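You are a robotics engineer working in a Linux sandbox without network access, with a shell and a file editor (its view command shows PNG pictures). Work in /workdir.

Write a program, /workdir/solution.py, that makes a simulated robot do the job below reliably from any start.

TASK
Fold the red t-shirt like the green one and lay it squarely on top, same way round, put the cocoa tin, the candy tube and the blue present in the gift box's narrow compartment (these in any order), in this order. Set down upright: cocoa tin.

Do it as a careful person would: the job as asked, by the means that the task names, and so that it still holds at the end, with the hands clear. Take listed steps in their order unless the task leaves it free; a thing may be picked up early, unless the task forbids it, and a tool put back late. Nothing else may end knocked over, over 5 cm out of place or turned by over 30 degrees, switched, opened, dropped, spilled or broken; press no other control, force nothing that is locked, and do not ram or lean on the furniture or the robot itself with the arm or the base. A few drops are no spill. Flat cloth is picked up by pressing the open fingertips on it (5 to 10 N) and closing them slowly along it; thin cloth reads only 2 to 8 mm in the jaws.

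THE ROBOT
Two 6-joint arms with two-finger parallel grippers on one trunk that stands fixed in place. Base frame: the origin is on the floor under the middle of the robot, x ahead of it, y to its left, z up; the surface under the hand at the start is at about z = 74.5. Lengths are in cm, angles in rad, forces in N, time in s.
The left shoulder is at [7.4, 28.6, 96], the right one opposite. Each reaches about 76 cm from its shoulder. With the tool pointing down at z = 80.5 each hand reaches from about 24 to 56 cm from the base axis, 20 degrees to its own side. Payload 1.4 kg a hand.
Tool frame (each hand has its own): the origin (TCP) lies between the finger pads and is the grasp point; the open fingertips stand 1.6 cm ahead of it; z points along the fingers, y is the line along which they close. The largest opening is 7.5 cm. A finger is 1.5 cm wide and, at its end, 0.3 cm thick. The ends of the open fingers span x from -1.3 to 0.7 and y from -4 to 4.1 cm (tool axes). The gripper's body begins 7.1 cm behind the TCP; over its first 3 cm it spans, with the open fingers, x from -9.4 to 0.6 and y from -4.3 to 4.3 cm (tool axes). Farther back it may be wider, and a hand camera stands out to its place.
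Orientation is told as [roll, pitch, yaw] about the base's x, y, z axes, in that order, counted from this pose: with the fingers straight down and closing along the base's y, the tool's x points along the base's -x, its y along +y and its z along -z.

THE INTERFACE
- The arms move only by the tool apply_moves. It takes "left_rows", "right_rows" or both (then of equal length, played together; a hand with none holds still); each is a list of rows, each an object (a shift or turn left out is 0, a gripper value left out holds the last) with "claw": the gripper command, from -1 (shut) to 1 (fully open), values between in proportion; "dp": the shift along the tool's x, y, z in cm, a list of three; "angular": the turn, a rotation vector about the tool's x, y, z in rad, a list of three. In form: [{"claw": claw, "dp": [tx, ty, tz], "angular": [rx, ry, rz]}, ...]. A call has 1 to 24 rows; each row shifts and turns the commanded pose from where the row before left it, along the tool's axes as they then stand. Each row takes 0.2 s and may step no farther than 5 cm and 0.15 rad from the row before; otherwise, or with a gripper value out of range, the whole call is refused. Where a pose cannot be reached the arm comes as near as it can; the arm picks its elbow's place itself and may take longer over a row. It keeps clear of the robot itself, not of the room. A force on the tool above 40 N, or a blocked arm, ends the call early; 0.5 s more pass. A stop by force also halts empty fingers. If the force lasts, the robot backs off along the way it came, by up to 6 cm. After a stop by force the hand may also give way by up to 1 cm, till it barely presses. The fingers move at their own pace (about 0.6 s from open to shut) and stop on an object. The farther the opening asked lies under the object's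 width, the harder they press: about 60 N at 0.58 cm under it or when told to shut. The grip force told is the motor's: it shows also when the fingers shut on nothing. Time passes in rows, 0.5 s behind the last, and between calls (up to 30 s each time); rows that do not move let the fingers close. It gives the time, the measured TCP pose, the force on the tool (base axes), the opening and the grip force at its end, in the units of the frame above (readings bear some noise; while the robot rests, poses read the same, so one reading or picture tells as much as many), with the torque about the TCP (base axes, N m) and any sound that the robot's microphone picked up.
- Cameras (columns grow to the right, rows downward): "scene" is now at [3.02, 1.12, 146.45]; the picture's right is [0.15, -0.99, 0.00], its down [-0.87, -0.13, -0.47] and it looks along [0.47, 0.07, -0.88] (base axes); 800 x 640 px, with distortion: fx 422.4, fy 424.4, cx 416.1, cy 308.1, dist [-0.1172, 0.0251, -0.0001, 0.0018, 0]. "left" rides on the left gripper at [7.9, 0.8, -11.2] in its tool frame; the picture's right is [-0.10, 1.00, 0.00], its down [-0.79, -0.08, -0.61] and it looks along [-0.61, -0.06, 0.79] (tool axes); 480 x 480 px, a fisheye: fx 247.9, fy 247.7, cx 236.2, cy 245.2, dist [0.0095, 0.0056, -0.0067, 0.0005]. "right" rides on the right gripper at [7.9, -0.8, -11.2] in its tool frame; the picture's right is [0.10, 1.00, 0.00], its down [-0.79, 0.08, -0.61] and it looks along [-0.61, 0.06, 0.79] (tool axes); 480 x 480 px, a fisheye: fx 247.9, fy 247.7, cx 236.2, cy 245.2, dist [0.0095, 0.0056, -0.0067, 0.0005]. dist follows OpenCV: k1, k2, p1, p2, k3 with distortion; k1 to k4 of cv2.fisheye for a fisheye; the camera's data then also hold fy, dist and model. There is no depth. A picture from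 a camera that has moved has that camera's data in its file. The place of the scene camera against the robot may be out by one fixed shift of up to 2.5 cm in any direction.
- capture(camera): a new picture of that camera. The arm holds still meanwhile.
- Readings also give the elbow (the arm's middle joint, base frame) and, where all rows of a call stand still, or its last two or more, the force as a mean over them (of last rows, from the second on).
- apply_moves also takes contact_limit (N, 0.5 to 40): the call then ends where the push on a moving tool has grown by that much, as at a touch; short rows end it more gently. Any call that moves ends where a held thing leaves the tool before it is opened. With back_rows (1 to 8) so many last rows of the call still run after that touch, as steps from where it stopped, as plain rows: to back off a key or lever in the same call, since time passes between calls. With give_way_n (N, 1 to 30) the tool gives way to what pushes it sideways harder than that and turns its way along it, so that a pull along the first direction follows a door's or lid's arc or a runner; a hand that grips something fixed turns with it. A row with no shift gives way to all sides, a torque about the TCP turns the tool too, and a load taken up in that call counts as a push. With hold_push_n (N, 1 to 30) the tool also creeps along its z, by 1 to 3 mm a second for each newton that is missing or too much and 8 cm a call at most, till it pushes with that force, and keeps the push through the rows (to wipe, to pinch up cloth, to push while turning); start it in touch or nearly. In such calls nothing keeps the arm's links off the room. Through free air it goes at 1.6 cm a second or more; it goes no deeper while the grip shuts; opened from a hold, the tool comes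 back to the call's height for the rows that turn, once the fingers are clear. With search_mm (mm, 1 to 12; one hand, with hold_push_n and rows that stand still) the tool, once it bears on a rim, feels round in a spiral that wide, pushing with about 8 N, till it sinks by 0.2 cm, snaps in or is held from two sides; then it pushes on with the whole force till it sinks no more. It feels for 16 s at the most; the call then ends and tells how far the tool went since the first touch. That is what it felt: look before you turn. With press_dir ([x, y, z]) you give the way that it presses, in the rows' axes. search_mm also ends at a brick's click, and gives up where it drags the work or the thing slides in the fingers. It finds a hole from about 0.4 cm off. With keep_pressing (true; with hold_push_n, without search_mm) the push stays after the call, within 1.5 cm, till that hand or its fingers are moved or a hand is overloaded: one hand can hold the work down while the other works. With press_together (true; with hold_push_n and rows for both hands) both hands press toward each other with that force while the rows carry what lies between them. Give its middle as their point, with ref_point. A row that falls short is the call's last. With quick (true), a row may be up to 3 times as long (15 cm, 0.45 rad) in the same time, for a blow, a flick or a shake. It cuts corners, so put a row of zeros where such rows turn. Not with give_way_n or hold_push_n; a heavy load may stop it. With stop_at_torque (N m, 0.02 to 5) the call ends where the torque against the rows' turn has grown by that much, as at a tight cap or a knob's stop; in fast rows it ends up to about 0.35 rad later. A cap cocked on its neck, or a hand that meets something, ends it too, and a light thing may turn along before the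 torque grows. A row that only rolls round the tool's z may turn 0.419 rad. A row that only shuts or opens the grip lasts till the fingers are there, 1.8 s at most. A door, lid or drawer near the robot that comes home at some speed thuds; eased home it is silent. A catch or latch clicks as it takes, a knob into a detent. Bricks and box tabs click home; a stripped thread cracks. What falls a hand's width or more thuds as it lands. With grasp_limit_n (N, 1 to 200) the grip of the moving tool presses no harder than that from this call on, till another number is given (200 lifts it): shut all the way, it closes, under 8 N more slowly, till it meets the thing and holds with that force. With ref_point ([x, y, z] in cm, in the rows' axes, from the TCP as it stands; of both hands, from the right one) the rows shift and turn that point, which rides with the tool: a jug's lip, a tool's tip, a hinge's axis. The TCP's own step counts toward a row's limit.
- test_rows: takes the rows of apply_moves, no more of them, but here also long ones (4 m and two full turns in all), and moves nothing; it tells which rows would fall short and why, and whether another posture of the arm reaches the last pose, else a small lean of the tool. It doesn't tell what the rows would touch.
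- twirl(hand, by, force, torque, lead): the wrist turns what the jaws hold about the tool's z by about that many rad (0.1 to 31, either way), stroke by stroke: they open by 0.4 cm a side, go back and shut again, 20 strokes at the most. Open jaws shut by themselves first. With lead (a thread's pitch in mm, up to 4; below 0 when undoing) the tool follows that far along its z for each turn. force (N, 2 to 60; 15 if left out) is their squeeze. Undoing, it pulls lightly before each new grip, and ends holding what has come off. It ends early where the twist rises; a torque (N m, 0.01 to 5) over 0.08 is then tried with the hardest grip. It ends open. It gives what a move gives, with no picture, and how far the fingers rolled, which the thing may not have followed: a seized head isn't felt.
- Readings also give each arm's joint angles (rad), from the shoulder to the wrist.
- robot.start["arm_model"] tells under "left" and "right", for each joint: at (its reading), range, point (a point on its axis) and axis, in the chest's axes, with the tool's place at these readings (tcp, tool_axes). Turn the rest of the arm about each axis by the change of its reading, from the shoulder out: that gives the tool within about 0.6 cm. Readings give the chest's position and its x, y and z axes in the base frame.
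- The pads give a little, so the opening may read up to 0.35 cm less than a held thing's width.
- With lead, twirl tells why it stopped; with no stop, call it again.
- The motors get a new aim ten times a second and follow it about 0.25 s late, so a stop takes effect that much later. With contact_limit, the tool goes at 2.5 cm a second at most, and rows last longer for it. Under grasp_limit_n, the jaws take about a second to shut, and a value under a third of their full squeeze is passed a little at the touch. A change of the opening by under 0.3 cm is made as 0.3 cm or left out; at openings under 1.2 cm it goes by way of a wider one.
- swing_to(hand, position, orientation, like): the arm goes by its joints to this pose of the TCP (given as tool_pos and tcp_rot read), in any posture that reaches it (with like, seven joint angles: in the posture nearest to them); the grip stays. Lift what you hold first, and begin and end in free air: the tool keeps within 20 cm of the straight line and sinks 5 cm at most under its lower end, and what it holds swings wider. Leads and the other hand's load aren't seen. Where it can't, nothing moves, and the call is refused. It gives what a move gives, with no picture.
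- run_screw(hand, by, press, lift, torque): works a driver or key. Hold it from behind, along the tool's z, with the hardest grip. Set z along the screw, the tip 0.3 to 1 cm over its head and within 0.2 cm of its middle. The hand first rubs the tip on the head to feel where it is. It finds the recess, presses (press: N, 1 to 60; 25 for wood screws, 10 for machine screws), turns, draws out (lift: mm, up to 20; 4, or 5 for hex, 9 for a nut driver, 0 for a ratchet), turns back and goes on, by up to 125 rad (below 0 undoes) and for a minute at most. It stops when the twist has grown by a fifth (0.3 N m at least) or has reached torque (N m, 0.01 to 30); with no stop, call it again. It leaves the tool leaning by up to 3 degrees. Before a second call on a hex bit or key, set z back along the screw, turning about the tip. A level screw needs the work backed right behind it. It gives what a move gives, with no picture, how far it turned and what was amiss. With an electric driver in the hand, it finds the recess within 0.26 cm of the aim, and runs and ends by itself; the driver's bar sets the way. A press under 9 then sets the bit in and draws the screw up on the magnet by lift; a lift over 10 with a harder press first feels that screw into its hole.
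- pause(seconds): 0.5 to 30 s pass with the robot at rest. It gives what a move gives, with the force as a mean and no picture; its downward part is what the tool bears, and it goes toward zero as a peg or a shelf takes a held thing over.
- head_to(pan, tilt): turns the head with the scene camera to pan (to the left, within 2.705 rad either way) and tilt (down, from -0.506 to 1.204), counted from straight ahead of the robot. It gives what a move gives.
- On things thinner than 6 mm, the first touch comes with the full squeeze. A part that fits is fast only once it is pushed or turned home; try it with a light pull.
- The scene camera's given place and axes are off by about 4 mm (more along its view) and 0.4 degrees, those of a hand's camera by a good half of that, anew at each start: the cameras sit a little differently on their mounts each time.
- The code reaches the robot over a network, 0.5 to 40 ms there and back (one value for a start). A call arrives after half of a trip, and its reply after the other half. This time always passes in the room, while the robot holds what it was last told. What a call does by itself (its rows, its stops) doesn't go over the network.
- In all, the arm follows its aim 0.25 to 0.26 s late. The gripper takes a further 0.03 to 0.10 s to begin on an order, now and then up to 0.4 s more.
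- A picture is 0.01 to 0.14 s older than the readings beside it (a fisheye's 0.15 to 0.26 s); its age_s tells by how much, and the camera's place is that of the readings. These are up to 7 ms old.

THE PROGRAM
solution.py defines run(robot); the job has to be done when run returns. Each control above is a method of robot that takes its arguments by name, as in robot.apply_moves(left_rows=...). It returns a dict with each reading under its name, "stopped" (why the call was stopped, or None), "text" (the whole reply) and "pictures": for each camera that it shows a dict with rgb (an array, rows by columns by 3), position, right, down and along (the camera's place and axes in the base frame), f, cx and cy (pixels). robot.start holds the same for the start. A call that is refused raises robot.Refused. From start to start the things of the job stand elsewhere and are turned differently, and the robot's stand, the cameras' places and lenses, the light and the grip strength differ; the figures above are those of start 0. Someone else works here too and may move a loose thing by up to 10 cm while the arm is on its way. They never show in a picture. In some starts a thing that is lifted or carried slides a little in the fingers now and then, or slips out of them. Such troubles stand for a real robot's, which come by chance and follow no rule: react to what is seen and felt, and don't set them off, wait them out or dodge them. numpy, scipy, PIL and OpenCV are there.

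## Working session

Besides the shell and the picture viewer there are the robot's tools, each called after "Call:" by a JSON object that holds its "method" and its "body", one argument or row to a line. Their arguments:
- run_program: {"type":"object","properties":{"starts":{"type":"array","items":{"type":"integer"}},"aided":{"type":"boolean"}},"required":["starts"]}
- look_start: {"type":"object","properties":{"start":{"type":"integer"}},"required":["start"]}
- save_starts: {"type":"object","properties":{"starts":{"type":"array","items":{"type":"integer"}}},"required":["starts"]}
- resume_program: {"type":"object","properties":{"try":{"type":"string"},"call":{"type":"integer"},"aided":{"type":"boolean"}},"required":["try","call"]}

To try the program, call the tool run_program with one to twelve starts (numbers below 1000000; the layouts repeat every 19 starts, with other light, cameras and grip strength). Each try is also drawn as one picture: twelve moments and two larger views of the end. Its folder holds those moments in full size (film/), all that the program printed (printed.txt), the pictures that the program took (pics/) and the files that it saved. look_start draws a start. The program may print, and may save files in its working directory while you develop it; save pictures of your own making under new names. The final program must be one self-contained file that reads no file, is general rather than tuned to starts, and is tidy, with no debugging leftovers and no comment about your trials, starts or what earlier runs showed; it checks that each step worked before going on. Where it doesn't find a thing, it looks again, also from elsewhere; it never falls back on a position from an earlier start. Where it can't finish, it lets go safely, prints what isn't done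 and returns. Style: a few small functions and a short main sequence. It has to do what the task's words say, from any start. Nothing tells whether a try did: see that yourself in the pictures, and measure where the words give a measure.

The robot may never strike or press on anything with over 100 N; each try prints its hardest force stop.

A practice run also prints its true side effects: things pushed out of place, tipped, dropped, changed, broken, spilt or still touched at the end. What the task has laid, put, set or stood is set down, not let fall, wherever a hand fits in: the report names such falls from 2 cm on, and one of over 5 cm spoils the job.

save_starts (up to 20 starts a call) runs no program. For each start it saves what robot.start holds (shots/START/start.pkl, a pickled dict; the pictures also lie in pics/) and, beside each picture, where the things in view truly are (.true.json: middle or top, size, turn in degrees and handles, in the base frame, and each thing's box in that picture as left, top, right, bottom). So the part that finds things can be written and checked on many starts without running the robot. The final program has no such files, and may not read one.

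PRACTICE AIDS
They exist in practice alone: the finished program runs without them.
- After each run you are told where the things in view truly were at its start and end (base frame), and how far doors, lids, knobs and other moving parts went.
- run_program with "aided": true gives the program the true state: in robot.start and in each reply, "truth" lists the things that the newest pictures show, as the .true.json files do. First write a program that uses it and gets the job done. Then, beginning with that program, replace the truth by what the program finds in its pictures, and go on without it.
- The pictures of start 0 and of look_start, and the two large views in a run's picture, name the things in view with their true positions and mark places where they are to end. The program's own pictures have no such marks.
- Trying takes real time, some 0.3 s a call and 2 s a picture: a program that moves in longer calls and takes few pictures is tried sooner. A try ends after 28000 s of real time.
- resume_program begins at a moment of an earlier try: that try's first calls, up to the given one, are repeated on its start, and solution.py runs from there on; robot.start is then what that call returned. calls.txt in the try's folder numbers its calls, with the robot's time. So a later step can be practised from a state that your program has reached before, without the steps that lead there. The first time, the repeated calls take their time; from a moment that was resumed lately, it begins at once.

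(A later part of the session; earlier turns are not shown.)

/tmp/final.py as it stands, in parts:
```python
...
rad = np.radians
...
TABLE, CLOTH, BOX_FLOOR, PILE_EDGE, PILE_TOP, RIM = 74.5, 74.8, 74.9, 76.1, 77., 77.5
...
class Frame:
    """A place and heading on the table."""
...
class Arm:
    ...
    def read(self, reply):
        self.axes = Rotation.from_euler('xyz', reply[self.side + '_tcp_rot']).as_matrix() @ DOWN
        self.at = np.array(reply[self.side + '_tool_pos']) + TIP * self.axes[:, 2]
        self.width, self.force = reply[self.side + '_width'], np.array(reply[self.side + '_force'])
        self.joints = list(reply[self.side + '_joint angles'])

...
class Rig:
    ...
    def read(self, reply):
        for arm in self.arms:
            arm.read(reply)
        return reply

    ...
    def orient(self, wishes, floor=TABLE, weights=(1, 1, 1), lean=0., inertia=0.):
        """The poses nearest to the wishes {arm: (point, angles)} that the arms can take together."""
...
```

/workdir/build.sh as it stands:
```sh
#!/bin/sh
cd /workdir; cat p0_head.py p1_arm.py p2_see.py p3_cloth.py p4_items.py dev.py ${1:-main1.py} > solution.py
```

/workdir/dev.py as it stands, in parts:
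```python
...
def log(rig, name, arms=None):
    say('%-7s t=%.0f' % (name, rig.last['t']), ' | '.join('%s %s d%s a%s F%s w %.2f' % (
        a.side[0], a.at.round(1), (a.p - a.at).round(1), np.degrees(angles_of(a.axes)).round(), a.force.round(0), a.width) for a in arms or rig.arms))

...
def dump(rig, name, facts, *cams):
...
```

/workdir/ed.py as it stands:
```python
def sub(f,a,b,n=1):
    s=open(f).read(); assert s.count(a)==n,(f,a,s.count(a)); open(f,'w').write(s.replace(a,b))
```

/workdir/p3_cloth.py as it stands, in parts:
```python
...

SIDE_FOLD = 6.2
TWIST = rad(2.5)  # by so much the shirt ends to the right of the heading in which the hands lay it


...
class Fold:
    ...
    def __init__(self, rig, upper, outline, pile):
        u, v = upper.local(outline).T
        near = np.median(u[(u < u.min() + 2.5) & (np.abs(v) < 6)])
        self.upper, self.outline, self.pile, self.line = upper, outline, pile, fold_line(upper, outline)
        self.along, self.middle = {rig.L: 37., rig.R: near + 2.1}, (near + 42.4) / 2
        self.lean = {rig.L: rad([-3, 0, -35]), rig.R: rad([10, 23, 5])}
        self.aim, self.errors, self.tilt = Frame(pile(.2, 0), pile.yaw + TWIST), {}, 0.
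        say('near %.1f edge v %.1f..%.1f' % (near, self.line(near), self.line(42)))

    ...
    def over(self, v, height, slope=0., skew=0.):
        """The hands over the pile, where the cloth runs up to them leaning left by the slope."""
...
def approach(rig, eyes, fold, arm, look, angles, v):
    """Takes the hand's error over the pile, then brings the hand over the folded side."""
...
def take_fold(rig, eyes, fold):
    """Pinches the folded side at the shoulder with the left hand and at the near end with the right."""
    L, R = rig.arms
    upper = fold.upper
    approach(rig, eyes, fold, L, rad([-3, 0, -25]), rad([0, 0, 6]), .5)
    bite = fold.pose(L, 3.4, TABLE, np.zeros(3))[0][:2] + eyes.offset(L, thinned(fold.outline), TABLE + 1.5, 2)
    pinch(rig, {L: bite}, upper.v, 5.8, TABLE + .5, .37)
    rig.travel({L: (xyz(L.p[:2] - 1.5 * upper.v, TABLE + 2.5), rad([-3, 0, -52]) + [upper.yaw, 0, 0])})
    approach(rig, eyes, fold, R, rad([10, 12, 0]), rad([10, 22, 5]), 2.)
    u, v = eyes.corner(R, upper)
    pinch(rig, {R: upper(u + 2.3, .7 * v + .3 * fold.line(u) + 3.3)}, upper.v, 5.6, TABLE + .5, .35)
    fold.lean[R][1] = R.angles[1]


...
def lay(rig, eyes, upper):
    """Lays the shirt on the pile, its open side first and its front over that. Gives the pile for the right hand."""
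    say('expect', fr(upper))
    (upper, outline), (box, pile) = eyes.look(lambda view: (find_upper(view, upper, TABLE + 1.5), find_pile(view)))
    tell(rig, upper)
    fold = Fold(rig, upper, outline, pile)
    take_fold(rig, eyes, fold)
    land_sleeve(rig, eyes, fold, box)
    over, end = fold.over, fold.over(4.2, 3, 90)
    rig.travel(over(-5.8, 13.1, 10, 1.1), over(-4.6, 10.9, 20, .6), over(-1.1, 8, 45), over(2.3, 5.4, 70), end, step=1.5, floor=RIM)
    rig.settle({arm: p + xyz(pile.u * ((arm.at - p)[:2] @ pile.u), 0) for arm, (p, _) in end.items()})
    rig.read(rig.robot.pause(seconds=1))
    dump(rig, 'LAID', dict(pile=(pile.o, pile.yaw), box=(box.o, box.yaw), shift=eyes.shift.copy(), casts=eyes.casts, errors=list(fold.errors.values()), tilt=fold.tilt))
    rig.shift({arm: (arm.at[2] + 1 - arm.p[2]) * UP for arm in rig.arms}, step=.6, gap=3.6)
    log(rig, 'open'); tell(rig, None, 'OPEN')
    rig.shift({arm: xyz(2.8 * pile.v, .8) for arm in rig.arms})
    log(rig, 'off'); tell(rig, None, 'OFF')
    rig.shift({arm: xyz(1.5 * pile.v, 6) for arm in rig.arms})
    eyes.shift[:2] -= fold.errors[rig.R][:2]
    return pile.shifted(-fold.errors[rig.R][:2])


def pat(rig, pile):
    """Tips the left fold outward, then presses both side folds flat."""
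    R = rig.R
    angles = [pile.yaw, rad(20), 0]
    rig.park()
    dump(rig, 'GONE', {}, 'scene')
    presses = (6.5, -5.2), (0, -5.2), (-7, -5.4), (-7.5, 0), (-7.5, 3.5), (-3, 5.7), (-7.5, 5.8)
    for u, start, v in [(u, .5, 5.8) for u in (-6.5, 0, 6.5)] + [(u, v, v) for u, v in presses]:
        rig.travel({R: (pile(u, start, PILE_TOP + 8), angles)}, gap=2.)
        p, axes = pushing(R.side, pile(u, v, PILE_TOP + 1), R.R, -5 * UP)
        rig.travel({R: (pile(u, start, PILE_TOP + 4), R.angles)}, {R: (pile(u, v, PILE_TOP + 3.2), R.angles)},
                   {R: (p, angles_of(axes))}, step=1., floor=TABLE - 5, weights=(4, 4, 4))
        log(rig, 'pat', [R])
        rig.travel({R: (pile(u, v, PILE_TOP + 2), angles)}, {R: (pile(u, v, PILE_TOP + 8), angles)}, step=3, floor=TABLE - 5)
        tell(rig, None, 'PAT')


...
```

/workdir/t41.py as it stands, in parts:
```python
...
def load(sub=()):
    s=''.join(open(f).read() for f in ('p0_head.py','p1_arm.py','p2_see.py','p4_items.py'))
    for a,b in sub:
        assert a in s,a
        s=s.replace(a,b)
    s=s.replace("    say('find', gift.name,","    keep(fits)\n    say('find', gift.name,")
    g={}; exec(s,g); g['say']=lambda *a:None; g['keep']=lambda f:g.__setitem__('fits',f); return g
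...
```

```bash
cd /workdir && cat > t60.py <<'E'
import sys,glob,re,json,pickle,numpy as np
K,A=pickle.load(open('v/reg.pkl','rb'))
rows=[]
for a in A:
    r=dict(zip(K,a)); d='runs/%03d_start%d'%(r['run'],r['n']); L=open(d+'/log.txt').read().splitlines()
    i=max(k for k,l in enumerate(L) if l.startswith('near '))
    L=L[i:]
    def after(tag,side):
        k=[k for k,l in enumerate(L) if l.startswith(tag) and '|' not in l and f' {side} [' in l][-1]
        off=np.array(re.search(r'\[([^\[\]]*)\]\)',L[k+1])[1].split(','),float)
        p=np.array(re.search(r' \w \[(.*?)\]',L[k])[1].split(),float)
        return off,p
    oL,pL=after('shut','l'); oR,pR=after('shut','r'); dL,qL=after('down','l'); dR,qR=after('down','r')
    fx=[np.array(re.search(r'\[(.*?)\]',l)[1].split(),float) for l in L if l.startswith('fix ')]
    r.update(lagL=oL[1],lagR=oR[1],dnL=dL[1],dnR=dR[1],zL=pL[2],zR=pR[2],errL=fx[0][1],errLz=fx[0][2],offL=fx[1][1],errR=fx[2][1],e=r['Lmid']-r['neck'],er=r['neck']-r['Rmid'],mid=(r['Lmid']+r['Rmid'])/2)
    rows.append(r)
K=list(rows[0]); A=np.array([[r[k] for k in K] for r in rows]); B=A.copy()
for r in set(A[:,0]): B[A[:,0]==r]-=A[A[:,0]==r].mean(0)
X='lagL lagR dnL dnR zL zR errL errLz offL errR wL wR ef cv tilt'.split()
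print('        ',' '.join('%6s'%k for k in X)); print('  mean  ',' '.join('%6.1f'%A[:,K.index(k)].mean() for k in X)); print('  sd    ',' '.join('%6.2f'%B[:,K.index(k)].std() for k in X))
for y in 'Lneck neck e er mid Lmid Rmid vmax vmin wid pat'.split():
    b=B[:,K.index(y)]
    print('%5s %3.1f'%(y,b.std()),' '.join('%6.2f'%np.corrcoef(B[:,K.index(k)],b)[0,1] for k in X),'| %5.1f'%A[:,K.index(y)].mean())
for r in sorted(rows,key=lambda r:-r['vmax'])[:12]: print(' '.join('%s %.1f'%(k,r[k]) for k in 'run n lay vmax vmin Lneck neck e tilt lagL lagR cv ef errL errR'.split()))
print()
for r in sorted(rows,key=lambda r:r['vmin'])[:6]: print(' '.join('%s %.1f'%(k,r[k]) for k in 'run n lay vmax vmin Lneck neck e tilt lagL lagR cv ef errL errR'.split()))
pickle.dump((K,A),open('v/reg2.pkl','wb'))
E
python t60.py
```

```text
           lagL   lagR    dnL    dnR     zL     zR   errL  errLz   offL   errR     wL     wR     ef     cv   tilt
  mean     -1.2   -0.6    0.0    0.6   75.4   76.1    0.3    0.1    0.1   -0.5    0.7    0.7   -6.3   -3.2    0.2
  sd       0.19   0.76   0.09   0.43   0.14   0.59   0.77   0.51   0.75   0.94   0.09   0.07   0.38   1.82   0.73
Lneck 0.8   0.29   0.19  -0.01   0.06  -0.32   0.18  -0.11   0.12  -0.06  -0.04   0.43   0.30   0.16   0.33   0.18 |  -0.6
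 neck 1.0   0.21   0.38   0.04   0.28  -0.18   0.39  -0.16   0.08  -0.09  -0.26   0.32   0.16   0.06   0.56   0.47 |   0.6
    e 0.8  -0.23  -0.02  -0.08   0.09   0.20  -0.25  -0.02  -0.12  -0.03   0.08  -0.26  -0.21  -0.34  -0.23  -0.00 |   8.6
   er 1.0   0.24   0.34   0.10   0.23  -0.08   0.29   0.06  -0.02   0.06  -0.16   0.23   0.35   0.04   0.26   0.27 |   9.3
  mid 0.7  -0.01   0.29  -0.05   0.27  -0.08   0.21  -0.28   0.06  -0.19  -0.20   0.15  -0.14  -0.13   0.47   0.47 |   0.3
 Lmid 0.9   0.03   0.43  -0.02   0.41  -0.02   0.23  -0.21  -0.01  -0.14  -0.22   0.14  -0.01  -0.25   0.44   0.56 |   9.2
 Rmid 0.8  -0.04   0.06  -0.07   0.05  -0.13   0.13  -0.29   0.13  -0.20  -0.12   0.12  -0.24   0.04   0.38   0.26 |  -8.7
 vmax 0.9   0.02   0.45  -0.07   0.43  -0.03   0.27  -0.17   0.02  -0.11  -0.22   0.18   0.02  -0.21   0.45   0.58 |   9.7
 vmin 0.8   0.01   0.07  -0.05   0.07  -0.19   0.09  -0.35   0.25  -0.25  -0.10   0.12  -0.22   0.07   0.42   0.31 |  -9.0
  wid 0.8   0.02   0.43  -0.04   0.40   0.13   0.21   0.13  -0.20   0.12  -0.15   0.09   0.23  -0.29   0.09   0.33 |  18.8
  pat 0.7  -0.05   0.33   0.07   0.34   0.12   0.36  -0.10  -0.03  -0.06  -0.34  -0.05  -0.13  -0.10   0.42   0.48 |   1.2
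run 49.0 n 68.0 lay 11.0 vmax 12.3 vmin -6.1 Lneck 0.6 neck 2.9 e 9.0 tilt 1.3 lagL -1.2 lagR 0.7 cv 1.5 ef -5.8 errL 0.3 errR -1.7
run 52.0 n 42.0 lay 4.0 vmax 12.2 vmin -8.0 Lneck -2.6 neck 1.1 e 10.6 tilt 0.7 lagL -1.5 lagR 0.1 cv -1.4 ef -6.3 errL -0.8 errR -0.5
run 51.0 n 30.0 lay 11.0 vmax 12.0 vmin -8.5 Lneck 0.5 neck 3.2 e 8.2 tilt 1.1 lagL -1.1 lagR 0.6 cv -1.1 ef -7.4 errL 0.1 errR -1.6
run 48.0 n 68.0 lay 11.0 vmax 11.1 vmin -10.0 Lneck 0.9 neck 1.6 e 8.2 tilt 2.2 lagL -1.2 lagR 0.9 cv -1.3 ef -6.5 errL 0.4 errR -1.7
run 47.0 n 80.0 lay 4.0 vmax 11.0 vmin -7.9 Lneck 0.5 neck 2.1 e 8.1 tilt 0.9 lagL -1.3 lagR -0.5 cv -2.4 ef -6.4 errL 1.0 errR 0.2
run 51.0 n 42.0 lay 4.0 vmax 10.9 vmin -7.6 Lneck -1.0 neck 2.0 e 8.6 tilt 0.7 lagL -1.3 lagR -0.0 cv -2.6 ef -6.3 errL -0.9 errR -0.4
run 47.0 n 90.0 lay 14.0 vmax 10.8 vmin -8.9 Lneck -1.3 neck 1.2 e 9.3 tilt 1.4 lagL -1.0 lagR -0.3 cv -0.3 ef -6.2 errL 0.1 errR -1.8
run 48.0 n 87.0 lay 11.0 vmax 10.8 vmin -8.6 Lneck -0.0 neck 1.5 e 8.5 tilt 2.1 lagL -1.1 lagR 1.3 cv -0.8 ef -6.4 errL 0.4 errR -1.6
run 51.0 n 33.0 lay 14.0 vmax 10.8 vmin -9.7 Lneck 0.3 neck 2.4 e 8.1 tilt 1.8 lagL -1.1 lagR -0.2 cv -1.6 ef -6.1 errL 0.8 errR -1.4
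run 49.0 n 91.0 lay 15.0 vmax 10.7 vmin -9.2 Lneck -1.6 neck 0.4 e 9.9 tilt 0.7 lagL -1.1 lagR 0.6 cv -5.0 ef -7.0 errL 1.5 errR 0.2
run 49.0 n 86.0 lay 10.0 vmax 10.6 vmin -8.1 Lneck 0.3 neck 2.0 e 8.3 tilt 0.7 lagL -0.6 lagR -1.1 cv -4.1 ef -6.4 errL -0.5 errR 0.9
run 49.0 n 80.0 lay 4.0 vmax 10.5 vmin -9.2 Lneck 1.1 neck 2.3 e 7.0 tilt 1.1 lagL -1.2 lagR 0.5 cv -3.2 ef -6.2 errL 0.9 errR 0.2

run 47.0 n 92.0 lay 16.0 vmax 9.3 vmin -10.4 Lneck 0.4 neck 1.0 e 8.1 tilt -0.7 lagL -1.0 lagR -0.5 cv -4.2 ef -6.4 errL 0.4 errR 0.6
run 52.0 n 68.0 lay 11.0 vmax 8.9 vmin -10.2 Lneck -1.1 neck -0.3 e 8.7 tilt 0.0 lagL -1.2 lagR -0.9 cv -0.3 ef -6.3 errL 0.4 errR -1.7
run 49.0 n 71.0 lay 14.0 vmax 9.5 vmin -10.1 Lneck -0.5 neck 0.9 e 8.2 tilt 0.8 lagL -1.0 lagR -0.1 cv -5.3 ef -6.7 errL 2.2 errR -0.3
run 49.0 n 90.0 lay 14.0 vmax 10.0 vmin -10.1 Lneck -0.3 neck 0.3 e 9.4 tilt 0.7 lagL -1.3 lagR -0.6 cv -2.4 ef -6.8 errL 0.2 errR -1.8
run 48.0 n 68.0 lay 11.0 vmax 11.1 vmin -10.0 Lneck 0.9 neck 1.6 e 8.2 tilt 2.2 lagL -1.2 lagR 0.9 cv -1.3 ef -6.5 errL 0.4 errR -1.7
run 52.0 n 35.0 lay 16.0 vmax 9.6 vmin -10.0 Lneck 0.6 neck 0.9 e 8.3 tilt -0.8 lagL -1.3 lagR -1.0 cv -5.7 ef -6.0 errL 0.8 errR 1.1
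```

```bash
cd /workdir && python ext.py -v 052 | head -12; for d in $(ls -d runs/052_* | sort -t t -k3 -n); do echo "$d $(grep -E '^down.* r \[' $d/log.txt | grep -v '|' | tail -1 | grep -oE 'a\[[^]]*\]') $(grep -E '^hang' $d/log.txt | tail -1 | grep -oE 'a\[[^]]*\]' | tail -1) $(grep -E '^mid' $d/log.txt | tail -1 | grep -oE 'a\[[^]]*\]' | tail -1) $(grep -E '^LAID' $d/log.txt | tail -1 | grep -oE 'a\[[^]]*\]' | tail -1) $(grep -E '^off \S+ tilt' $d/log.txt | tr '\n' ' ') $(grep '^corner' $d/log.txt) $(grep '^near' $d/log.txt)"; done
```

```text
  23 -11.6  10.3  -9.9   8.5  22.0  18.4  -9.6   8.3  -1.1   0.1  -1.1  18.2   9.5
  28 -10.9  12.2  -8.4  10.1  23.2  18.6  -8.3   9.2   0.9   5.2   1.2  18.4   9.2
  29 -10.5  11.6  -7.9  10.1  22.1  18.0  -7.8   9.6   0.8   5.1  -0.0  18.0   9.1
  30 -11.4  10.7  -7.9   9.8  22.2  17.7  -7.2   9.3   5.6   3.9   2.4  17.3   8.8
  33 -11.0  10.6  -9.3   8.5  21.6  17.8  -8.7   8.3  -6.7  -0.4   0.3  17.8   9.1
  35 -10.6  11.3 -10.0   9.6  21.9  19.6  -9.7   9.2   1.7  -3.5   1.5  19.6   9.4
  42 -11.5  10.0  -8.0  12.2  21.5  20.2  -6.8  11.7  -7.5   7.7  -4.1  20.0   8.8
  47 -11.9  11.9  -8.8  10.1  23.8  19.0  -8.3   9.7  -5.2   2.1  -5.0  19.3   8.9
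  49 -11.0  10.5  -8.2   9.6  21.5  17.9  -8.0   9.2  -1.9   0.4  -2.0  17.7   9.0
  52 -11.1  11.6  -9.6   9.0  22.7  18.6  -8.6   8.6 -14.4  -2.3  -0.9  18.4   8.6
  68 -11.3  10.6 -10.2   8.9  21.9  19.1  -9.8   8.4  -4.2   5.4  -1.8  19.1   9.0
  71 -12.4  11.3 -10.0   9.4  23.6  19.4  -9.5   8.7  -4.8  -4.8  -5.5  18.5   9.3
runs/052_start23 a[22. 25.  7.] a[20. 24.  6.] a[19. 23.  5.] a[ 22.  23. -23.] off -0.7 tilt 0.0  corner 21.9 -3.3 near 21.3 edge v -5.6..-6.1
runs/052_start28 a[22. 28.  6.] a[ 8. 30.  5.] a[ 7. 29.  4.] a[ 11.  37. -20.] off 0.3 tilt 0.0  corner 21.3 -2.3 near 21.2 edge v -5.8..-6.3
runs/052_start29 a[11. 17.  9.] a[13. 19.  8.] a[12. 17.  5.] a[ 14.  20. -27.] off -1.9 tilt 0.0 off 0.4 tilt 0.8  corner 21.6 -1.3 near 21.4 edge v -5.7..-6.1
runs/052_start30 a[22. 35.  7.] a[ 6. 37.  5.] a[ 5. 36.  4.] a[ 12.  24. -16.] off 1.1 tilt 0.0 off 0.5 tilt -0.4  corner 20.9 -0.2 near 20.3 edge v -6.0..-6.3
runs/052_start33 a[21. 32.  7.] a[19. 32.  5.] a[18. 31.  5.] a[ 23.  42. -23.] off 0.9 tilt 0.0  corner 22.5 -3.1 near 21.2 edge v -5.9..-6.2
runs/052_start35 a[14. 20.  7.] a[-0. 24.  8.] a[-1. 20.  5.] a[  8.  30. -16.] off 2.0 tilt 0.0 off 1.0 tilt -0.8  corner 21.0 -5.7 near 21.1 edge v -5.7..-6.0
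runs/052_start42 a[18. 31.  8.] a[19. 30.  5.] a[18. 29.  5.] a[ 21.  24. -21.] off -1.6 tilt 0.0 off -0.1 tilt 0.7  corner 20.6 -1.4 near 21.3 edge v -5.7..-6.3
runs/052_start47 a[18. 37.  7.] a[ 7. 41.  6.] a[ 7. 39.  5.] a[  9.  44. -23.] off -0.4 tilt 0.0  corner 20.8 -0.9 near 21.3 edge v -5.7..-6.3
runs/052_start49 a[24. 37.  8.] a[ 6. 38.  5.] a[ 5. 37.  5.] a[ 14.  25. -17.] off -1.4 tilt 0.0 off 0.4 tilt 0.6  corner 24.6 -1.3 near 22.2 edge v -5.7..-6.2
runs/052_start52 a[29. 24.  6.] a[20. 31.  0.] a[19. 23.  5.] a[ 29.  42. -16.] off 2.6 tilt 0.0 off 0.7 tilt -1.0  corner 23.6 -4.8 near 21.4 edge v -6.2..-6.8
runs/052_start68 a[24. 38.  7.] a[ 7. 37.  6.] a[ 6. 37.  4.] a[ 13.  25. -16.] off 0.6 tilt 0.0  corner 21.5 -0.3 near 21.0 edge v -6.3..-6.3
runs/052_start71 a[29. 38.  8.] a[20. 39.  4.] a[19. 37.  5.] a[ 23.  43. -24.] off -1.8 tilt 0.0 off -0.9 tilt 0.7  corner 22.4 -4.9 near 21.0 edge v -6.8..-6.7
```

```bash
cd /workdir
python - <<'E'
from ed import sub
import inspect
print(inspect.signature(sub))
E
cat ed.py; cat main5.py; cat tidy.py
```

```text
(f, a, b, n=1)
def sub(f,a,b,n=1):
    s=open(f).read(); assert s.count(a)==n,(f,a,s.count(a)); open(f,'w').write(s.replace(a,b))


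# ---------------------------------------------------------------- the job

def retried(step, rig, eyes, *facts):
    """Runs a step of the folding; after trouble it lets go and begins that step anew, with a fresh look."""
    for _ in range(2):
        try:
            return step(rig, eyes, *facts)
        except Trouble as trouble:
            log(rig, 'RETRY'); say(trouble)
            rig.let_go()
    return step(rig, eyes, *facts)


def run(robot):
    rig = Rig(robot)
    eyes = Eyes(rig)
    G = true_frame(robot.start, 'folded green'); say('true', fr(shirt_frame(robot.start)), fr(true_frame(robot.start, 'flat gift')), fr(G))
    undone = ['the red t-shirt', 'the gifts']
    try:
        eyes.look(lambda view: survey(eyes, view))
        upper = retried(half_fold, rig, eyes)
        upper = retried(side_fold, rig, eyes, upper)
        pile = retried(lay, rig, eyes, upper)
        pat(rig, pile)
        off, box = eyes.look(lambda view: (check_shirt(view, pile), find_box(view, pile.shifted(4.9 * pile.u))))
        rig.read(robot.pause(seconds=.5)); tell(rig, None, 'END')
        undone = [f'the red t-shirt (an edge is {off:.1f} cm off)'] * int(off > 2.5) + ['the gifts']
    except (Trouble, robot.Refused) as trouble:
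        log(rig, 'TROUBLE'); say(trouble)
        print('Stopped:', trouble)
        rig.let_go()
    print('Not done: ' + ', '.join(undone) if undone else 'Done.')
# writes the final solution.py: the parts without their logging lines
import ast,re,sys
src=''.join(open(f).read() for f in 'p0_head.py p1_arm.py p2_see.py p3_cloth.py p4_items.py main1.py'.split())
DEV={'say','log','snap','tell','dump'}
lines=src.split('\n'); by={}
for n in ast.walk(ast.parse(src)):
    if isinstance(n,ast.stmt) and not hasattr(n,'body'): by.setdefault(n.lineno,[]).append(n)
def dev(n): return isinstance(n,ast.Expr) and isinstance(n.value,ast.Call) and getattr(n.value.func,'id',0) in DEV
drop=set()
for k,ns in by.items():
    if any(map(dev,ns)):
        for n in ns:
            assert dev(n) or re.search('pause|true_frame',ast.unparse(n)),lines[k-1]
            drop|=set(range(n.lineno,n.end_lineno+1))
out='\n'.join(l for i,l in enumerate(lines,1) if i not in drop)
L=out.split('\n')
for n in ast.walk(ast.parse(out)):
    if isinstance(n,ast.ExceptHandler) and n.name and not any(isinstance(m,ast.Name) and m.id==n.name for b in n.body for m in ast.walk(b)):
        L[n.lineno-1]=L[n.lineno-1].replace(' as '+n.name,'')
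out='\n'.join(L)
assert not re.search(r'\b(say|log|snap|tell|dump|fr|truth|true_frame|open)\(',out.replace('np.log(','')), 'leftover'
open(sys.argv[1] if len(sys.argv)>1 else 'solution.py','w').write(out)
print(len(out.split('\n')),'lines,',len(drop),'dropped')
```

```bash
cd /workdir && python - <<'E'
from ed import sub
f='p3_cloth.py'
sub(f,"SIDE_FOLD = 6.2\n","SIDE_FOLD = 6.2\nLAID = 3.7, 3, 90  # where over the pile the hands let go of that fold: v, height and slope\n")
sub(f,"self.aim, self.errors, self.tilt = Frame(pile(.2, 0), pile.yaw + TWIST), {}, 0.","self.aim, self.errors, self.tilt = Frame(pile(.2, 0), pile.yaw + TWIST), dict.fromkeys(rig.arms, 0.), 0.")
sub(f,"    approach(rig, eyes, fold, R, rad([10, 12, 0]), rad([10, 22, 5]), 2.)\n",
"    tilt_at_pile = rig.orient(fold.over(*LAID), RIM)[R][1][1]\n    approach(rig, eyes, fold, R, rad([10, 12, 0]), rad([10, max(22, np.degrees(tilt_at_pile) - 9), 5]), 2.)\n")
sub(f,"fold.over(4.2, 3, 90)","fold.over(*LAID)")
sub(f,"over(-1.1, 8, 45), over(2.3, 5.4, 70)","over(-1.3, 8, 45), over(1.9, 5.4, 70)")
sub(f,"(-7.5, 0), (-7.5, 3.5), (-3, 5.7), (-7.5, 5.8)","(-7.5, 0), (-7.5, 3.2), (-3, 5.4), (-7.5, 5.5)")
sub(f,"[(u, .5, 5.8) for u","[(u, .1, 5.4) for u")
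E
./build.sh main5.py && python fake.py 14 2>&1 | tail -3; grep -E "^(down|LAID)" /tmp/log.txt | tail -2 | cut -c1-200
```

```text
Not done: the gifts
14
   t=154
down    t=63 l [44.5 10.5 73. ] d[-0.  0. -0.] a[ 0. -1.  7.] F[ 0. -0.  0.] w 5.80
down    t=78 r [30.4  9.8 72.3] d[0. 0. 0.] a[5. 9. 4.] F[ 0. -0.  1.] w 5.60
```

Call:
{"method": "run_program", "body": {
  "starts": [52,33,30,68,42,80,47,111,100,102,86,91],
  "aided": true
}}

```text
start 52: the program ran to its end; ended at 212 s after 136 calls; force stops 0; side effects: none; picture: runs/053_start52/film.png
truly, at the start (base frame, cm): red t-shirt middle [54.1, 32.3, 74.7], its own corners (two of the hem, then the upper outer ends) [[30.1, 16.9, 74.7], [31.9, 50.1, 74.7], [66.9, 56.8, 74.8], [64.2, 6.4, 74.8]], the middle of its top edge [74.4, 31.2, 74.7], 100% lying open; cocoa tin middle [53.6, -35.0, 77.5], turned 94.0 degrees; gift box's narrow compartment top [68.0, -10.5, 74.9], turned -83.0 degrees; candy tube middle [29.4, -20.3, 78.2], turned 56.0 degrees; blue present middle [31.1, -31.9, 76.3], turned -124.0 degrees; folded green t-shirt middle [50.0, -12.7, 75.9], turned -84.0 degrees; flat gift box middle [54.9, -12.1, 76.0], turned -83.0 degrees
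truly, at the end (base frame, cm): red t-shirt middle [48.8, -12.7, 78.3], its own corners (two of the hem, then the upper outer ends) [[55.7, -9.8, 78.1], [56.5, -15.0, 78.4], [52.3, -9.5, 77.1], [50.0, -16.7, 77.9]], the middle of its top edge [58.9, -12.8, 77.3], 25% lying open; cocoa tin middle [53.6, -35.0, 77.5], turned 94.0 degrees; gift box's narrow compartment top [68.0, -10.5, 74.9], turned -83.0 degrees; candy tube middle [29.4, -20.3, 78.2], turned 56.0 degrees; blue present middle [31.1, -31.9, 76.3], turned -124.0 degrees
Not done: the gifts

start 33: the program ran to its end; ended at 234 s after 148 calls; force stops 0; side effects: none; picture: runs/053_start33/film.png
truly, at the start (base frame, cm): red t-shirt middle [54.1, 32.3, 74.7], its own corners (two of the hem, then the upper outer ends) [[30.1, 16.9, 74.7], [31.9, 50.1, 74.7], [66.9, 56.8, 74.8], [64.2, 6.4, 74.8]], the middle of its top edge [74.4, 31.2, 74.7], 100% lying open; cocoa tin middle [53.6, -35.0, 77.5], turned 94.0 degrees; gift box's narrow compartment top [68.0, -10.5, 74.9], turned -83.0 degrees; candy tube middle [29.4, -20.3, 78.2], turned 56.0 degrees; blue present middle [31.1, -31.9, 76.3], turned -124.0 degrees; folded green t-shirt middle [50.0, -12.7, 75.9], turned -84.0 degrees; flat gift box middle [54.9, -12.1, 76.0], turned -83.0 degrees
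truly, at the end (base frame, cm): red t-shirt middle [48.6, -12.3, 78.2], its own corners (two of the hem, then the upper outer ends) [[53.4, -7.0, 79.0], [59.0, -16.2, 77.1], [51.7, -10.3, 77.1], [52.4, -14.9, 77.8]], the middle of its top edge [58.7, -10.2, 77.3], 27% lying open; cocoa tin middle [53.6, -35.0, 77.5], turned 94.0 degrees; gift box's narrow compartment top [68.0, -10.5, 74.9], turned -83.0 degrees; candy tube middle [29.4, -20.3, 78.2], turned 56.0 degrees; blue present middle [31.1, -31.9, 76.3], turned -124.0 degrees
Not done: the gifts

start 30: the program ran to its end; ended at 214 s after 139 calls; force stops 0; side effects: none; picture: runs/053_start30/film.png
truly, at the start (base frame, cm): red t-shirt middle [47.8, 33.8, 74.7], its own corners (two of the hem, then the upper outer ends) [[23.4, 19.2, 74.7], [26.1, 52.3, 74.7], [61.3, 58.0, 74.8], [57.2, 7.8, 74.8]], the middle of its top edge [68.0, 32.2, 74.7], 100% lying open; cocoa tin middle [25.0, -34.4, 77.5], turned 103.0 degrees; gift box's narrow compartment top [56.3, -12.6, 74.9], turned -97.0 degrees; candy tube middle [32.9, -34.2, 78.2], turned -83.0 degrees; blue present middle [53.6, -36.7, 76.3], turned -22.0 degrees; folded green t-shirt middle [38.3, -10.5, 75.9], turned -97.0 degrees; flat gift box middle [43.2, -11.0, 76.0], turned -97.0 degrees
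truly, at the end (base frame, cm): red t-shirt middle [37.3, -9.3, 78.3], its own corners (two of the hem, then the upper outer ends) [[44.0, -3.4, 78.4], [45.5, -10.8, 77.2], [41.1, -4.9, 77.1], [41.8, -11.9, 77.9]], the middle of its top edge [47.8, -10.8, 77.1], 25% lying open; cocoa tin middle [25.0, -34.4, 77.5], turned 103.0 degrees; gift box's narrow compartment top [56.3, -12.6, 74.9], turned -97.0 degrees; candy tube middle [32.9, -34.2, 78.2], turned -83.0 degrees; blue present middle [53.6, -36.7, 76.3], turned -22.0 degrees; folded green t-shirt middle [38.3, -10.5, 75.9], turned -97.0 degrees; flat gift box middle [43.2, -11.0, 76.0], turned -97.0 degrees
Not done: the gifts

start 68: the program ran to its end; ended at 323 s after 206 calls; force stops 1, the hardest at 40 N; side effects: none; picture: runs/053_start68/film.png
truly, at the start (base frame, cm): red t-shirt middle [47.8, 33.8, 74.7], its own corners (two of the hem, then the upper outer ends) [[23.4, 19.2, 74.7], [26.1, 52.3, 74.7], [61.3, 58.0, 74.8], [57.2, 7.8, 74.8]], the middle of its top edge [68.0, 32.2, 74.7], 100% lying open; cocoa tin middle [25.0, -34.4, 77.5], turned 103.0 degrees; gift box's narrow compartment top [56.3, -12.6, 74.9], turned -97.0 degrees; candy tube middle [32.9, -34.2, 78.2], turned -83.0 degrees; blue present middle [53.6, -36.7, 76.3], turned -22.0 degrees; folded green t-shirt middle [38.3, -10.5, 75.9], turned -97.0 degrees; flat gift box middle [43.2, -11.0, 76.0], turned -97.0 degrees
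truly, at the end (base frame, cm): red t-shirt middle [36.6, -6.0, 78.5], its own corners (two of the hem, then the upper outer ends) [[43.4, -3.2, 78.6], [44.1, -10.2, 77.5], [39.4, -2.7, 77.1], [38.2, -9.8, 78.8]], the middle of its top edge [46.8, -5.8, 77.1], 21% lying open; cocoa tin middle [25.0, -34.4, 77.5], turned 103.0 degrees; gift box's narrow compartment top [56.3, -12.6, 74.9], turned -97.0 degrees; candy tube middle [32.9, -34.2, 78.2], turned -83.0 degrees; blue present middle [53.6, -36.7, 76.3], turned -22.0 degrees; folded green t-shirt middle [38.2, -10.1, 75.9], turned -96.0 degrees; flat gift box middle [43.2, -11.0, 76.0], turned -97.0 degrees
Not done: the red t-shirt (an edge is 5.0 cm off), the gifts

start 42: the program ran to its end; ended at 207 s after 138 calls; force stops 0; side effects: none; picture: runs/053_start42/film.png
truly, at the start (base frame, cm): red t-shirt middle [50.6, 29.2, 74.7], its own corners (two of the hem, then the upper outer ends) [[24.0, 18.9, 74.7], [32.3, 51.1, 74.7], [68.0, 50.8, 74.8], [55.4, 2.0, 74.8]], the middle of its top edge [70.2, 24.2, 74.7], 100% lying open; cocoa tin middle [32.0, -35.2, 77.5], turned -40.0 degrees; gift box's narrow compartment top [57.0, -12.5, 74.9], turned -83.0 degrees; candy tube middle [55.7, -35.7, 78.2], turned 23.0 degrees; blue present middle [40.7, -33.5, 76.3], turned 26.0 degrees; folded green t-shirt middle [39.0, -14.7, 75.9], turned -84.0 degrees; flat gift box middle [43.9, -14.0, 76.0], turned -83.0 degrees
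truly, at the end (base frame, cm): red t-shirt middle [38.1, -13.7, 78.2], its own corners (two of the hem, then the upper outer ends) [[47.1, -6.9, 78.2], [47.3, -15.6, 77.1], [38.6, -9.1, 77.1], [42.4, -16.3, 77.8]], the middle of its top edge [48.1, -13.1, 77.3], 25% lying open; cocoa tin middle [32.0, -35.2, 77.5], turned -40.0 degrees; gift box's narrow compartment top [57.0, -12.5, 74.9], turned -83.0 degrees; candy tube middle [55.7, -35.7, 78.2], turned 23.0 degrees; blue present middle [40.7, -33.5, 76.3], turned 26.0 degrees; folded green t-shirt middle [39.0, -14.6, 75.9], turned -84.0 degrees; flat gift box middle [43.9, -14.0, 76.0], turned -83.0 degrees
Not done: the gifts

start 80: the program ran to its end; ended at 207 s after 137 calls; force stops 0; side effects: none; picture: runs/053_start80/film.png
truly, at the start (base frame, cm): red t-shirt middle [50.6, 29.2, 74.7], its own corners (two of the hem, then the upper outer ends) [[24.0, 18.9, 74.7], [32.3, 51.1, 74.7], [68.0, 50.8, 74.8], [55.4, 2.0, 74.8]], the middle of its top edge [70.2, 24.2, 74.7], 100% lying open; cocoa tin middle [32.0, -35.2, 77.5], turned -40.0 degrees; gift box's narrow compartment top [57.0, -12.5, 74.9], turned -83.0 degrees; candy tube middle [55.7, -35.7, 78.2], turned 23.0 degrees; blue present middle [40.7, -33.5, 76.3], turned 26.0 degrees; folded green t-shirt middle [39.0, -14.7, 75.9], turned -84.0 degrees; flat gift box middle [43.9, -14.0, 76.0], turned -83.0 degrees
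truly, at the end (base frame, cm): red t-shirt middle [37.2, -13.8, 78.3], its own corners (two of the hem, then the upper outer ends) [[45.5, -7.7, 78.0], [46.0, -16.9, 77.3], [37.4, -9.8, 77.1], [41.5, -17.1, 77.9]], the middle of its top edge [48.4, -13.5, 77.1], 26% lying open; cocoa tin middle [32.0, -35.2, 77.5], turned -40.0 degrees; gift box's narrow compartment top [57.0, -12.5, 74.9], turned -83.0 degrees; candy tube middle [55.7, -35.7, 78.2], turned 23.0 degrees; blue present middle [40.7, -33.5, 76.3], turned 26.0 degrees; folded green t-shirt middle [39.0, -14.6, 75.9], turned -84.0 degrees; flat gift box middle [43.9, -14.0, 76.0], turned -83.0 degrees
Not done: the gifts

start 47: the program ran to its end; ended at 207 s after 137 calls; force stops 0; side effects: none; picture: runs/053_start47/film.png
truly, at the start (base frame, cm): red t-shirt middle [52.1, 31.6, 74.7], its own corners (two of the hem, then the upper outer ends) [[31.5, 11.9, 74.7], [26.9, 44.9, 74.7], [60.0, 58.1, 74.8], [66.9, 8.2, 74.8]], the middle of its top edge [72.2, 34.4, 74.7], 100% lying open; cocoa tin middle [33.7, -32.9, 77.5], turned -52.0 degrees; gift box's narrow compartment top [64.0, -11.3, 74.9], turned -95.0 degrees; candy tube middle [54.4, -32.6, 78.2], turned 80.0 degrees; blue present middle [47.0, -31.7, 76.3], turned 43.0 degrees; folded green t-shirt middle [45.9, -9.7, 75.9], turned -96.0 degrees; flat gift box middle [50.8, -10.1, 76.0], turned -95.0 degrees
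truly, at the end (base frame, cm): red t-shirt middle [45.1, -10.2, 78.5], its own corners (two of the hem, then the upper outer ends) [[51.3, -6.2, 79.5], [52.0, -11.2, 78.8], [49.4, -5.7, 77.1], [48.6, -14.0, 79.1]], the middle of its top edge [54.6, -10.9, 77.2], 24% lying open; cocoa tin middle [33.7, -32.9, 77.5], turned -52.0 degrees; gift box's narrow compartment top [63.9, -11.3, 74.9], turned -95.0 degrees; candy tube middle [54.4, -32.6, 78.2], turned 80.0 degrees; blue present middle [47.0, -31.7, 76.3], turned 43.0 degrees
Not done: the gifts

start 111: the program ran to its end; ended at 238 s after 146 calls; force stops 0; side effects: none; picture: runs/053_start111/film.png
truly, at the start (base frame, cm): red t-shirt middle [53.6, 21.2, 74.7], its own corners (two of the hem, then the upper outer ends) [[32.2, 2.3, 74.7], [28.9, 35.4, 74.7], [62.5, 47.4, 74.8], [67.5, -2.8, 74.8]], the middle of its top edge [73.8, 23.2, 74.7], 100% lying open; cocoa tin middle [33.8, -44.0, 77.5], turned 58.0 degrees; gift box's narrow compartment top [65.6, -24.5, 74.9], turned -104.0 degrees; candy tube middle [56.2, -45.7, 78.2], turned -141.0 degrees; blue present middle [43.4, -45.0, 76.3], turned -163.0 degrees; folded green t-shirt middle [47.9, -20.2, 75.9], turned -104.0 degrees; flat gift box middle [52.7, -21.4, 76.0], turned -104.0 degrees
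truly, at the end (base frame, cm): red t-shirt middle [47.0, -19.8, 78.3], its own corners (two of the hem, then the upper outer ends) [[55.6, -18.4, 77.5], [56.4, -23.7, 77.8], [48.9, -17.3, 77.1], [44.9, -21.8, 78.1]], the middle of its top edge [57.5, -22.2, 78.5], 26% lying open; cocoa tin middle [33.8, -44.0, 77.5], turned 58.0 degrees; gift box's narrow compartment top [65.6, -24.5, 74.9], turned -104.0 degrees; candy tube middle [56.2, -45.7, 78.2], turned -141.0 degrees; blue present middle [43.4, -45.0, 76.3], turned -163.0 degrees; folded green t-shirt middle [47.9, -20.2, 75.9], turned -104.0 degrees
Not done: the gifts

start 100: the program ran to its end; ended at 208 s after 137 calls; force stops 0; side effects: none; picture: runs/053_start100/film.png
truly, at the start (base frame, cm): red t-shirt middle [49.6, 28.3, 74.7], its own corners (two of the hem, then the upper outer ends) [[28.8, 8.8, 74.7], [24.5, 41.8, 74.7], [57.8, 54.8, 74.8], [64.2, 4.7, 74.8]], the middle of its top edge [69.7, 30.9, 74.7], 100% lying open; cocoa tin middle [51.7, -40.6, 77.5], turned -66.0 degrees; gift box's narrow compartment top [59.5, -18.3, 74.9], turned -100.0 degrees; candy tube middle [22.4, -26.8, 78.2], turned 59.0 degrees; blue present middle [42.7, -37.9, 76.3], turned -86.0 degrees; folded green t-shirt middle [41.6, -15.0, 75.9], turned -101.0 degrees; flat gift box middle [46.5, -15.9, 76.0], turned -100.0 degrees
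truly, at the end (base frame, cm): red t-shirt middle [40.7, -14.8, 78.2], its own corners (two of the hem, then the upper outer ends) [[49.6, -11.1, 78.7], [48.6, -17.1, 77.1], [43.8, -9.4, 77.1], [43.2, -19.3, 78.2]], the middle of its top edge [51.7, -15.9, 77.2], 26% lying open; cocoa tin middle [51.7, -40.6, 77.5], turned -66.0 degrees; gift box's narrow compartment top [59.5, -18.3, 74.9], turned -100.0 degrees; candy tube middle [22.4, -26.8, 78.2], turned 59.0 degrees; blue present middle [42.7, -37.9, 76.3], turned -86.0 degrees; folded green t-shirt middle [41.7, -15.0, 75.9], turned -101.0 degrees; flat gift box middle [46.5, -15.9, 76.0], turned -100.0 degrees
Not done: the gifts

start 102: the program ran to its end; ended at 219 s after 140 calls; force stops 0; side effects: none; picture: runs/053_start102/film.png
truly, at the start (base frame, cm): red t-shirt middle [47.9, 31.0, 74.7], its own corners (two of the hem, then the upper outer ends) [[22.7, 17.7, 74.7], [27.2, 50.7, 74.7], [62.7, 54.5, 74.8], [55.9, 4.5, 74.8]], the middle of its top edge [68.0, 28.3, 74.7], 100% lying open; cocoa tin middle [24.0, -39.3, 77.5], turned 88.0 degrees; gift box's narrow compartment top [54.0, -17.9, 74.9], turned -87.0 degrees; candy tube middle [39.7, -40.9, 78.2], turned 132.0 degrees; blue present middle [48.9, -38.9, 76.3], turned -140.0 degrees; folded green t-shirt middle [35.8, -19.1, 75.9], turned -87.0 degrees; flat gift box middle [40.7, -18.7, 76.0], turned -87.0 degrees
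truly, at the end (base frame, cm): red t-shirt middle [35.4, -18.8, 78.2], its own corners (two of the hem, then the upper outer ends) [[45.4, -14.1, 77.7], [45.3, -19.2, 77.1], [35.8, -13.7, 77.1], [36.4, -20.9, 77.7]], the middle of its top edge [46.5, -18.5, 78.2], 26% lying open; cocoa tin middle [24.0, -39.3, 77.5], turned 88.0 degrees; gift box's narrow compartment top [54.0, -17.9, 74.9], turned -87.0 degrees; candy tube middle [39.7, -40.9, 78.2], turned 132.0 degrees; blue present middle [48.9, -38.9, 76.3], turned -140.0 degrees; folded green t-shirt middle [35.9, -19.1, 75.9], turned -87.0 degrees; flat gift box middle [40.7, -18.7, 76.0], turned -87.0 degrees
Not done: the gifts

start 86: the program ran to its end; ended at 220 s after 144 calls; force stops 0; side effects: none; picture: runs/053_start86/film.png
truly, at the start (base frame, cm): red t-shirt middle [45.0, 30.3, 74.7], its own corners (two of the hem, then the upper outer ends) [[21.3, 14.4, 74.7], [22.5, 47.7, 74.7], [57.4, 55.1, 74.8], [55.6, 4.7, 74.8]], the middle of its top edge [65.3, 29.6, 74.7], 100% lying open; cocoa tin middle [21.1, -32.1, 77.5], turned 86.0 degrees; gift box's narrow compartment top [48.3, -9.9, 74.9], turned -89.0 degrees; candy tube middle [37.9, -28.5, 78.2], turned 172.0 degrees; blue present middle [46.2, -35.1, 76.3], turned -108.0 degrees; folded green t-shirt middle [30.1, -10.2, 75.9], turned -90.0 degrees; flat gift box middle [35.0, -10.1, 76.0], turned -89.0 degrees
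truly, at the end (base frame, cm): red t-shirt middle [29.0, -9.8, 78.4], its own corners (two of the hem, then the upper outer ends) [[38.8, -10.2, 77.1], [38.1, -12.1, 78.6], [28.9, -3.1, 77.1], [32.0, -10.4, 78.3]], the middle of its top edge [39.6, -10.1, 77.9], 24% lying open; cocoa tin middle [21.1, -32.1, 77.5], turned 86.0 degrees; gift box's narrow compartment top [48.3, -9.9, 74.9], turned -89.0 degrees; candy tube middle [37.9, -28.5, 78.2], turned 172.0 degrees; blue present middle [46.2, -35.1, 76.3], turned -108.0 degrees; folded green t-shirt middle [30.1, -10.2, 75.9], turned -90.0 degrees; flat gift box middle [35.0, -10.1, 76.0], turned -89.0 degrees
Not done: the gifts

start 91: the program ran to its end; ended at 227 s after 145 calls; force stops 0; side effects: none; picture: runs/053_start91/film.png
truly, at the start (base frame, cm): red t-shirt middle [52.0, 33.0, 74.7], its own corners (two of the hem, then the upper outer ends) [[26.9, 19.5, 74.7], [31.2, 52.5, 74.7], [66.6, 56.6, 74.8], [60.1, 6.5, 74.8]], the middle of its top edge [72.1, 30.4, 74.7], 100% lying open; cocoa tin middle [50.7, -32.7, 77.5], turned -89.0 degrees; gift box's narrow compartment top [60.1, -13.5, 74.9], turned -89.0 degrees; candy tube middle [39.4, -33.3, 78.2], turned 152.0 degrees; blue present middle [30.5, -30.9, 76.3], turned 41.0 degrees; folded green t-shirt middle [42.0, -13.7, 75.9], turned -90.0 degrees; flat gift box middle [46.9, -13.6, 76.0], turned -89.0 degrees
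truly, at the end (base frame, cm): red t-shirt middle [40.7, -14.2, 78.3], its own corners (two of the hem, then the upper outer ends) [[46.3, -9.9, 79.0], [50.4, -13.9, 77.1], [42.6, -10.0, 77.1], [44.2, -17.5, 77.8]], the middle of its top edge [51.2, -13.2, 77.7], 26% lying open; cocoa tin middle [50.7, -32.7, 77.5], turned -89.0 degrees; gift box's narrow compartment top [60.1, -13.5, 74.9], turned -89.0 degrees; candy tube middle [39.4, -33.3, 78.2], turned 152.0 degrees; blue present middle [30.5, -30.9, 76.3], turned 41.0 degrees; folded green t-shirt middle [42.0, -13.7, 75.9], turned -90.0 degrees; flat gift box middle [46.9, -13.6, 76.0], turned -89.0 degrees
Not done: the gifts
```

```bash
cd /workdir && mkdir -p old/053 && cp p*.py main*.py old/053/ && python ext.py -v 053; python fin.py v/f.png 6 10 79 $(ls -d runs/053_* | sort -t t -k3 -n); grep -nE "LAPSE|RETRY|TROUBLE" -A1 runs/053_*/log.txt | cut -c1-250
```

```text
  30 -12.1  10.5  -8.3   9.7  22.6  18.0  -8.0   9.3  -3.3   4.2  -1.3  18.0   9.1
  33 -11.5  10.6 -10.0  10.0  22.1  20.0  -9.4   9.7  -6.4  -0.1  -1.1  19.9   8.9
  42 -11.0  12.2  -8.6   9.6  23.2  18.2  -8.2   9.4  -2.4   0.2  -1.6  18.0   9.0
  47 -11.5  10.4 -10.1   8.3  22.0  18.4  -9.7   7.8  -2.9   6.2   2.6  18.3   9.0
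  52 -11.1  10.4 -10.5   9.1  21.6  19.6  -9.3   8.3 -10.1  -8.0  -8.3  17.9   9.0
runs/053_start30/log.txt:22:LAPSE [('right', "row 1 (row 1: the arm can't take that pose from this posture; short by 0.0 cm and 0.122 rad)")]
runs/053_start30/log.txt-23-wiped   t=49 l [49.8 47.  75. ] d[-0.3 -0.6 -0.8] a[97.  2.  6.] F[-6. -2.  1.] w 2.03 | r [53.6 24.1 78.6] d[-1.5 -3.4 -7.8] a[ 85.  53. -50.] F[-6. -5.  7.] w 2.00
--
runs/053_start33/log.txt:22:LAPSE [('right', "row 1 (row 1: the arm can't take that pose from this posture; short by 0.0 cm and 0.087 rad)")]
runs/053_start33/log.txt-23-wiped   t=48 l [49.6 44.6 75. ] d[-0.2 -0.4 -0.9] a[94.  2.  8.] F[-5. -2.  0.] w 2.01 | r [52.7 18.6 77.7] d[-1.  -2.7 -5. ] a[ 90.  42. -34.] F[-4. -3.  5.] w 1.98
--
runs/053_start52/log.txt:22:LAPSE [('right', "row 1 (row 1: the arm can't take that pose from this posture; short by 0.0 cm and 0.052 rad)")]
runs/053_start52/log.txt-23-wiped   t=44 l [50.1 44.8 75.3] d[-0.4 -0.4 -0.8] a[94.  1.  8.] F[-6. -2.  0.] w 2.01 | r [52.  17.  77.2] d[-0.7 -2.1 -3.7] a[ 91.  39. -27.] F[-6. -3.  4.] w 1.97
--
runs/053_start68/log.txt:27:LAPSE [('right', "row 1 (row 1: the arm can't take that pose from this posture; short by 0.0 cm and 0.122 rad)")]
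runs/053_start68/log.txt-28-wiped   t=58 l [48.9 46.9 75.2] d[-0.4 -0.5 -0.8] a[97.  1.  9.] F[-5. -2.  0.] w 2.03 | r [52.3 23.4 78.5] d[-1.5 -3.6 -7.6] a[ 87.  49. -47.] F[-6. -4.  8.] w 1.94
--
runs/053_start68/log.txt:68:RETRY pinch
runs/053_start68/log.txt-69-down    t=146 r [36.9 23.7 76.8] d[-2.2 -4.2 -6.5] a[27. 42.  7.] F[-2. -3. 10.] w 5.55
--
runs/053_start68/log.txt:74:RETRY pinch
runs/053_start68/log.txt-75-down    t=158 r [37.  24.2 76.8] d[-1.9 -4.1 -6.7] a[27. 42.  7.] F[-3. -4. 10.] w 5.60
--
runs/053_start68/log.txt:80:RETRY pinch
runs/053_start68/log.txt:81:RETRY   t=163 l [49.7 22.5 77.4] d[-0.1 -0.2 -0.4] a[ 13.  -0. -51.] F[-1.  0.  1.] w 0.70 | r [36.8 25.4 78.9] d[-0.2  0.5  1.2] a[27. 41.  5.] F[-2. -4. -1.] w 0.30
runs/053_start68/log.txt-82-the fingers missed the cloth
--
runs/053_start68/log.txt:101:LAPSE stopped in row 3 (right hand): the force on the tool passed its limit at 40 N (the readings are from after the stop); the commanded pose is now the measured one
runs/053_start68/log.txt-102-shut    t=213 r [38.8 29.  77. ] d[ -3.9  -4.5 -10.5] a[31. 45. 19.] F[-3. -8. 15.] w 0.70
--
runs/053_start91/log.txt:22:LAPSE [('right', "row 1 (row 1: the arm can't take that pose from this posture; short by 0.0 cm and 0.105 rad)")]
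runs/053_start91/log.txt-23-wiped   t=49 l [50.1 43.8 75.4] d[-0.1 -0.2 -1.4] a[95.  1.  9.] F[-6. -2.  2.] w 2.04 | r [53.9 18.2 77.7] d[-1.3 -2.7 -5.3] a[ 91.  42. -38.] F[-7. -4.  6.] w 2.00Traceback (most recent call last):
  File "/workdir/ext.py", line 23, in <module>
    l,rr=side(1),side(-1)
                 ~~~~^^^^
  File "/workdir/ext.py", line 22, in <lambda>
    side=lambda s:np.polyfit(u[(s*w>6)&(np.abs(u+1)<7)],w[(s*w>6)&(np.abs(u+1)<7)],1)
                  ~~~~~~~~~~^^^^^^^^^^^^^^^^^^^^^^^^^^^^^^^^^^^^^^^^^^^^^^^^^^^^^^^^^
    raise TypeError("expected non-empty vector for x")
TypeError: expected non-empty vector for x
```

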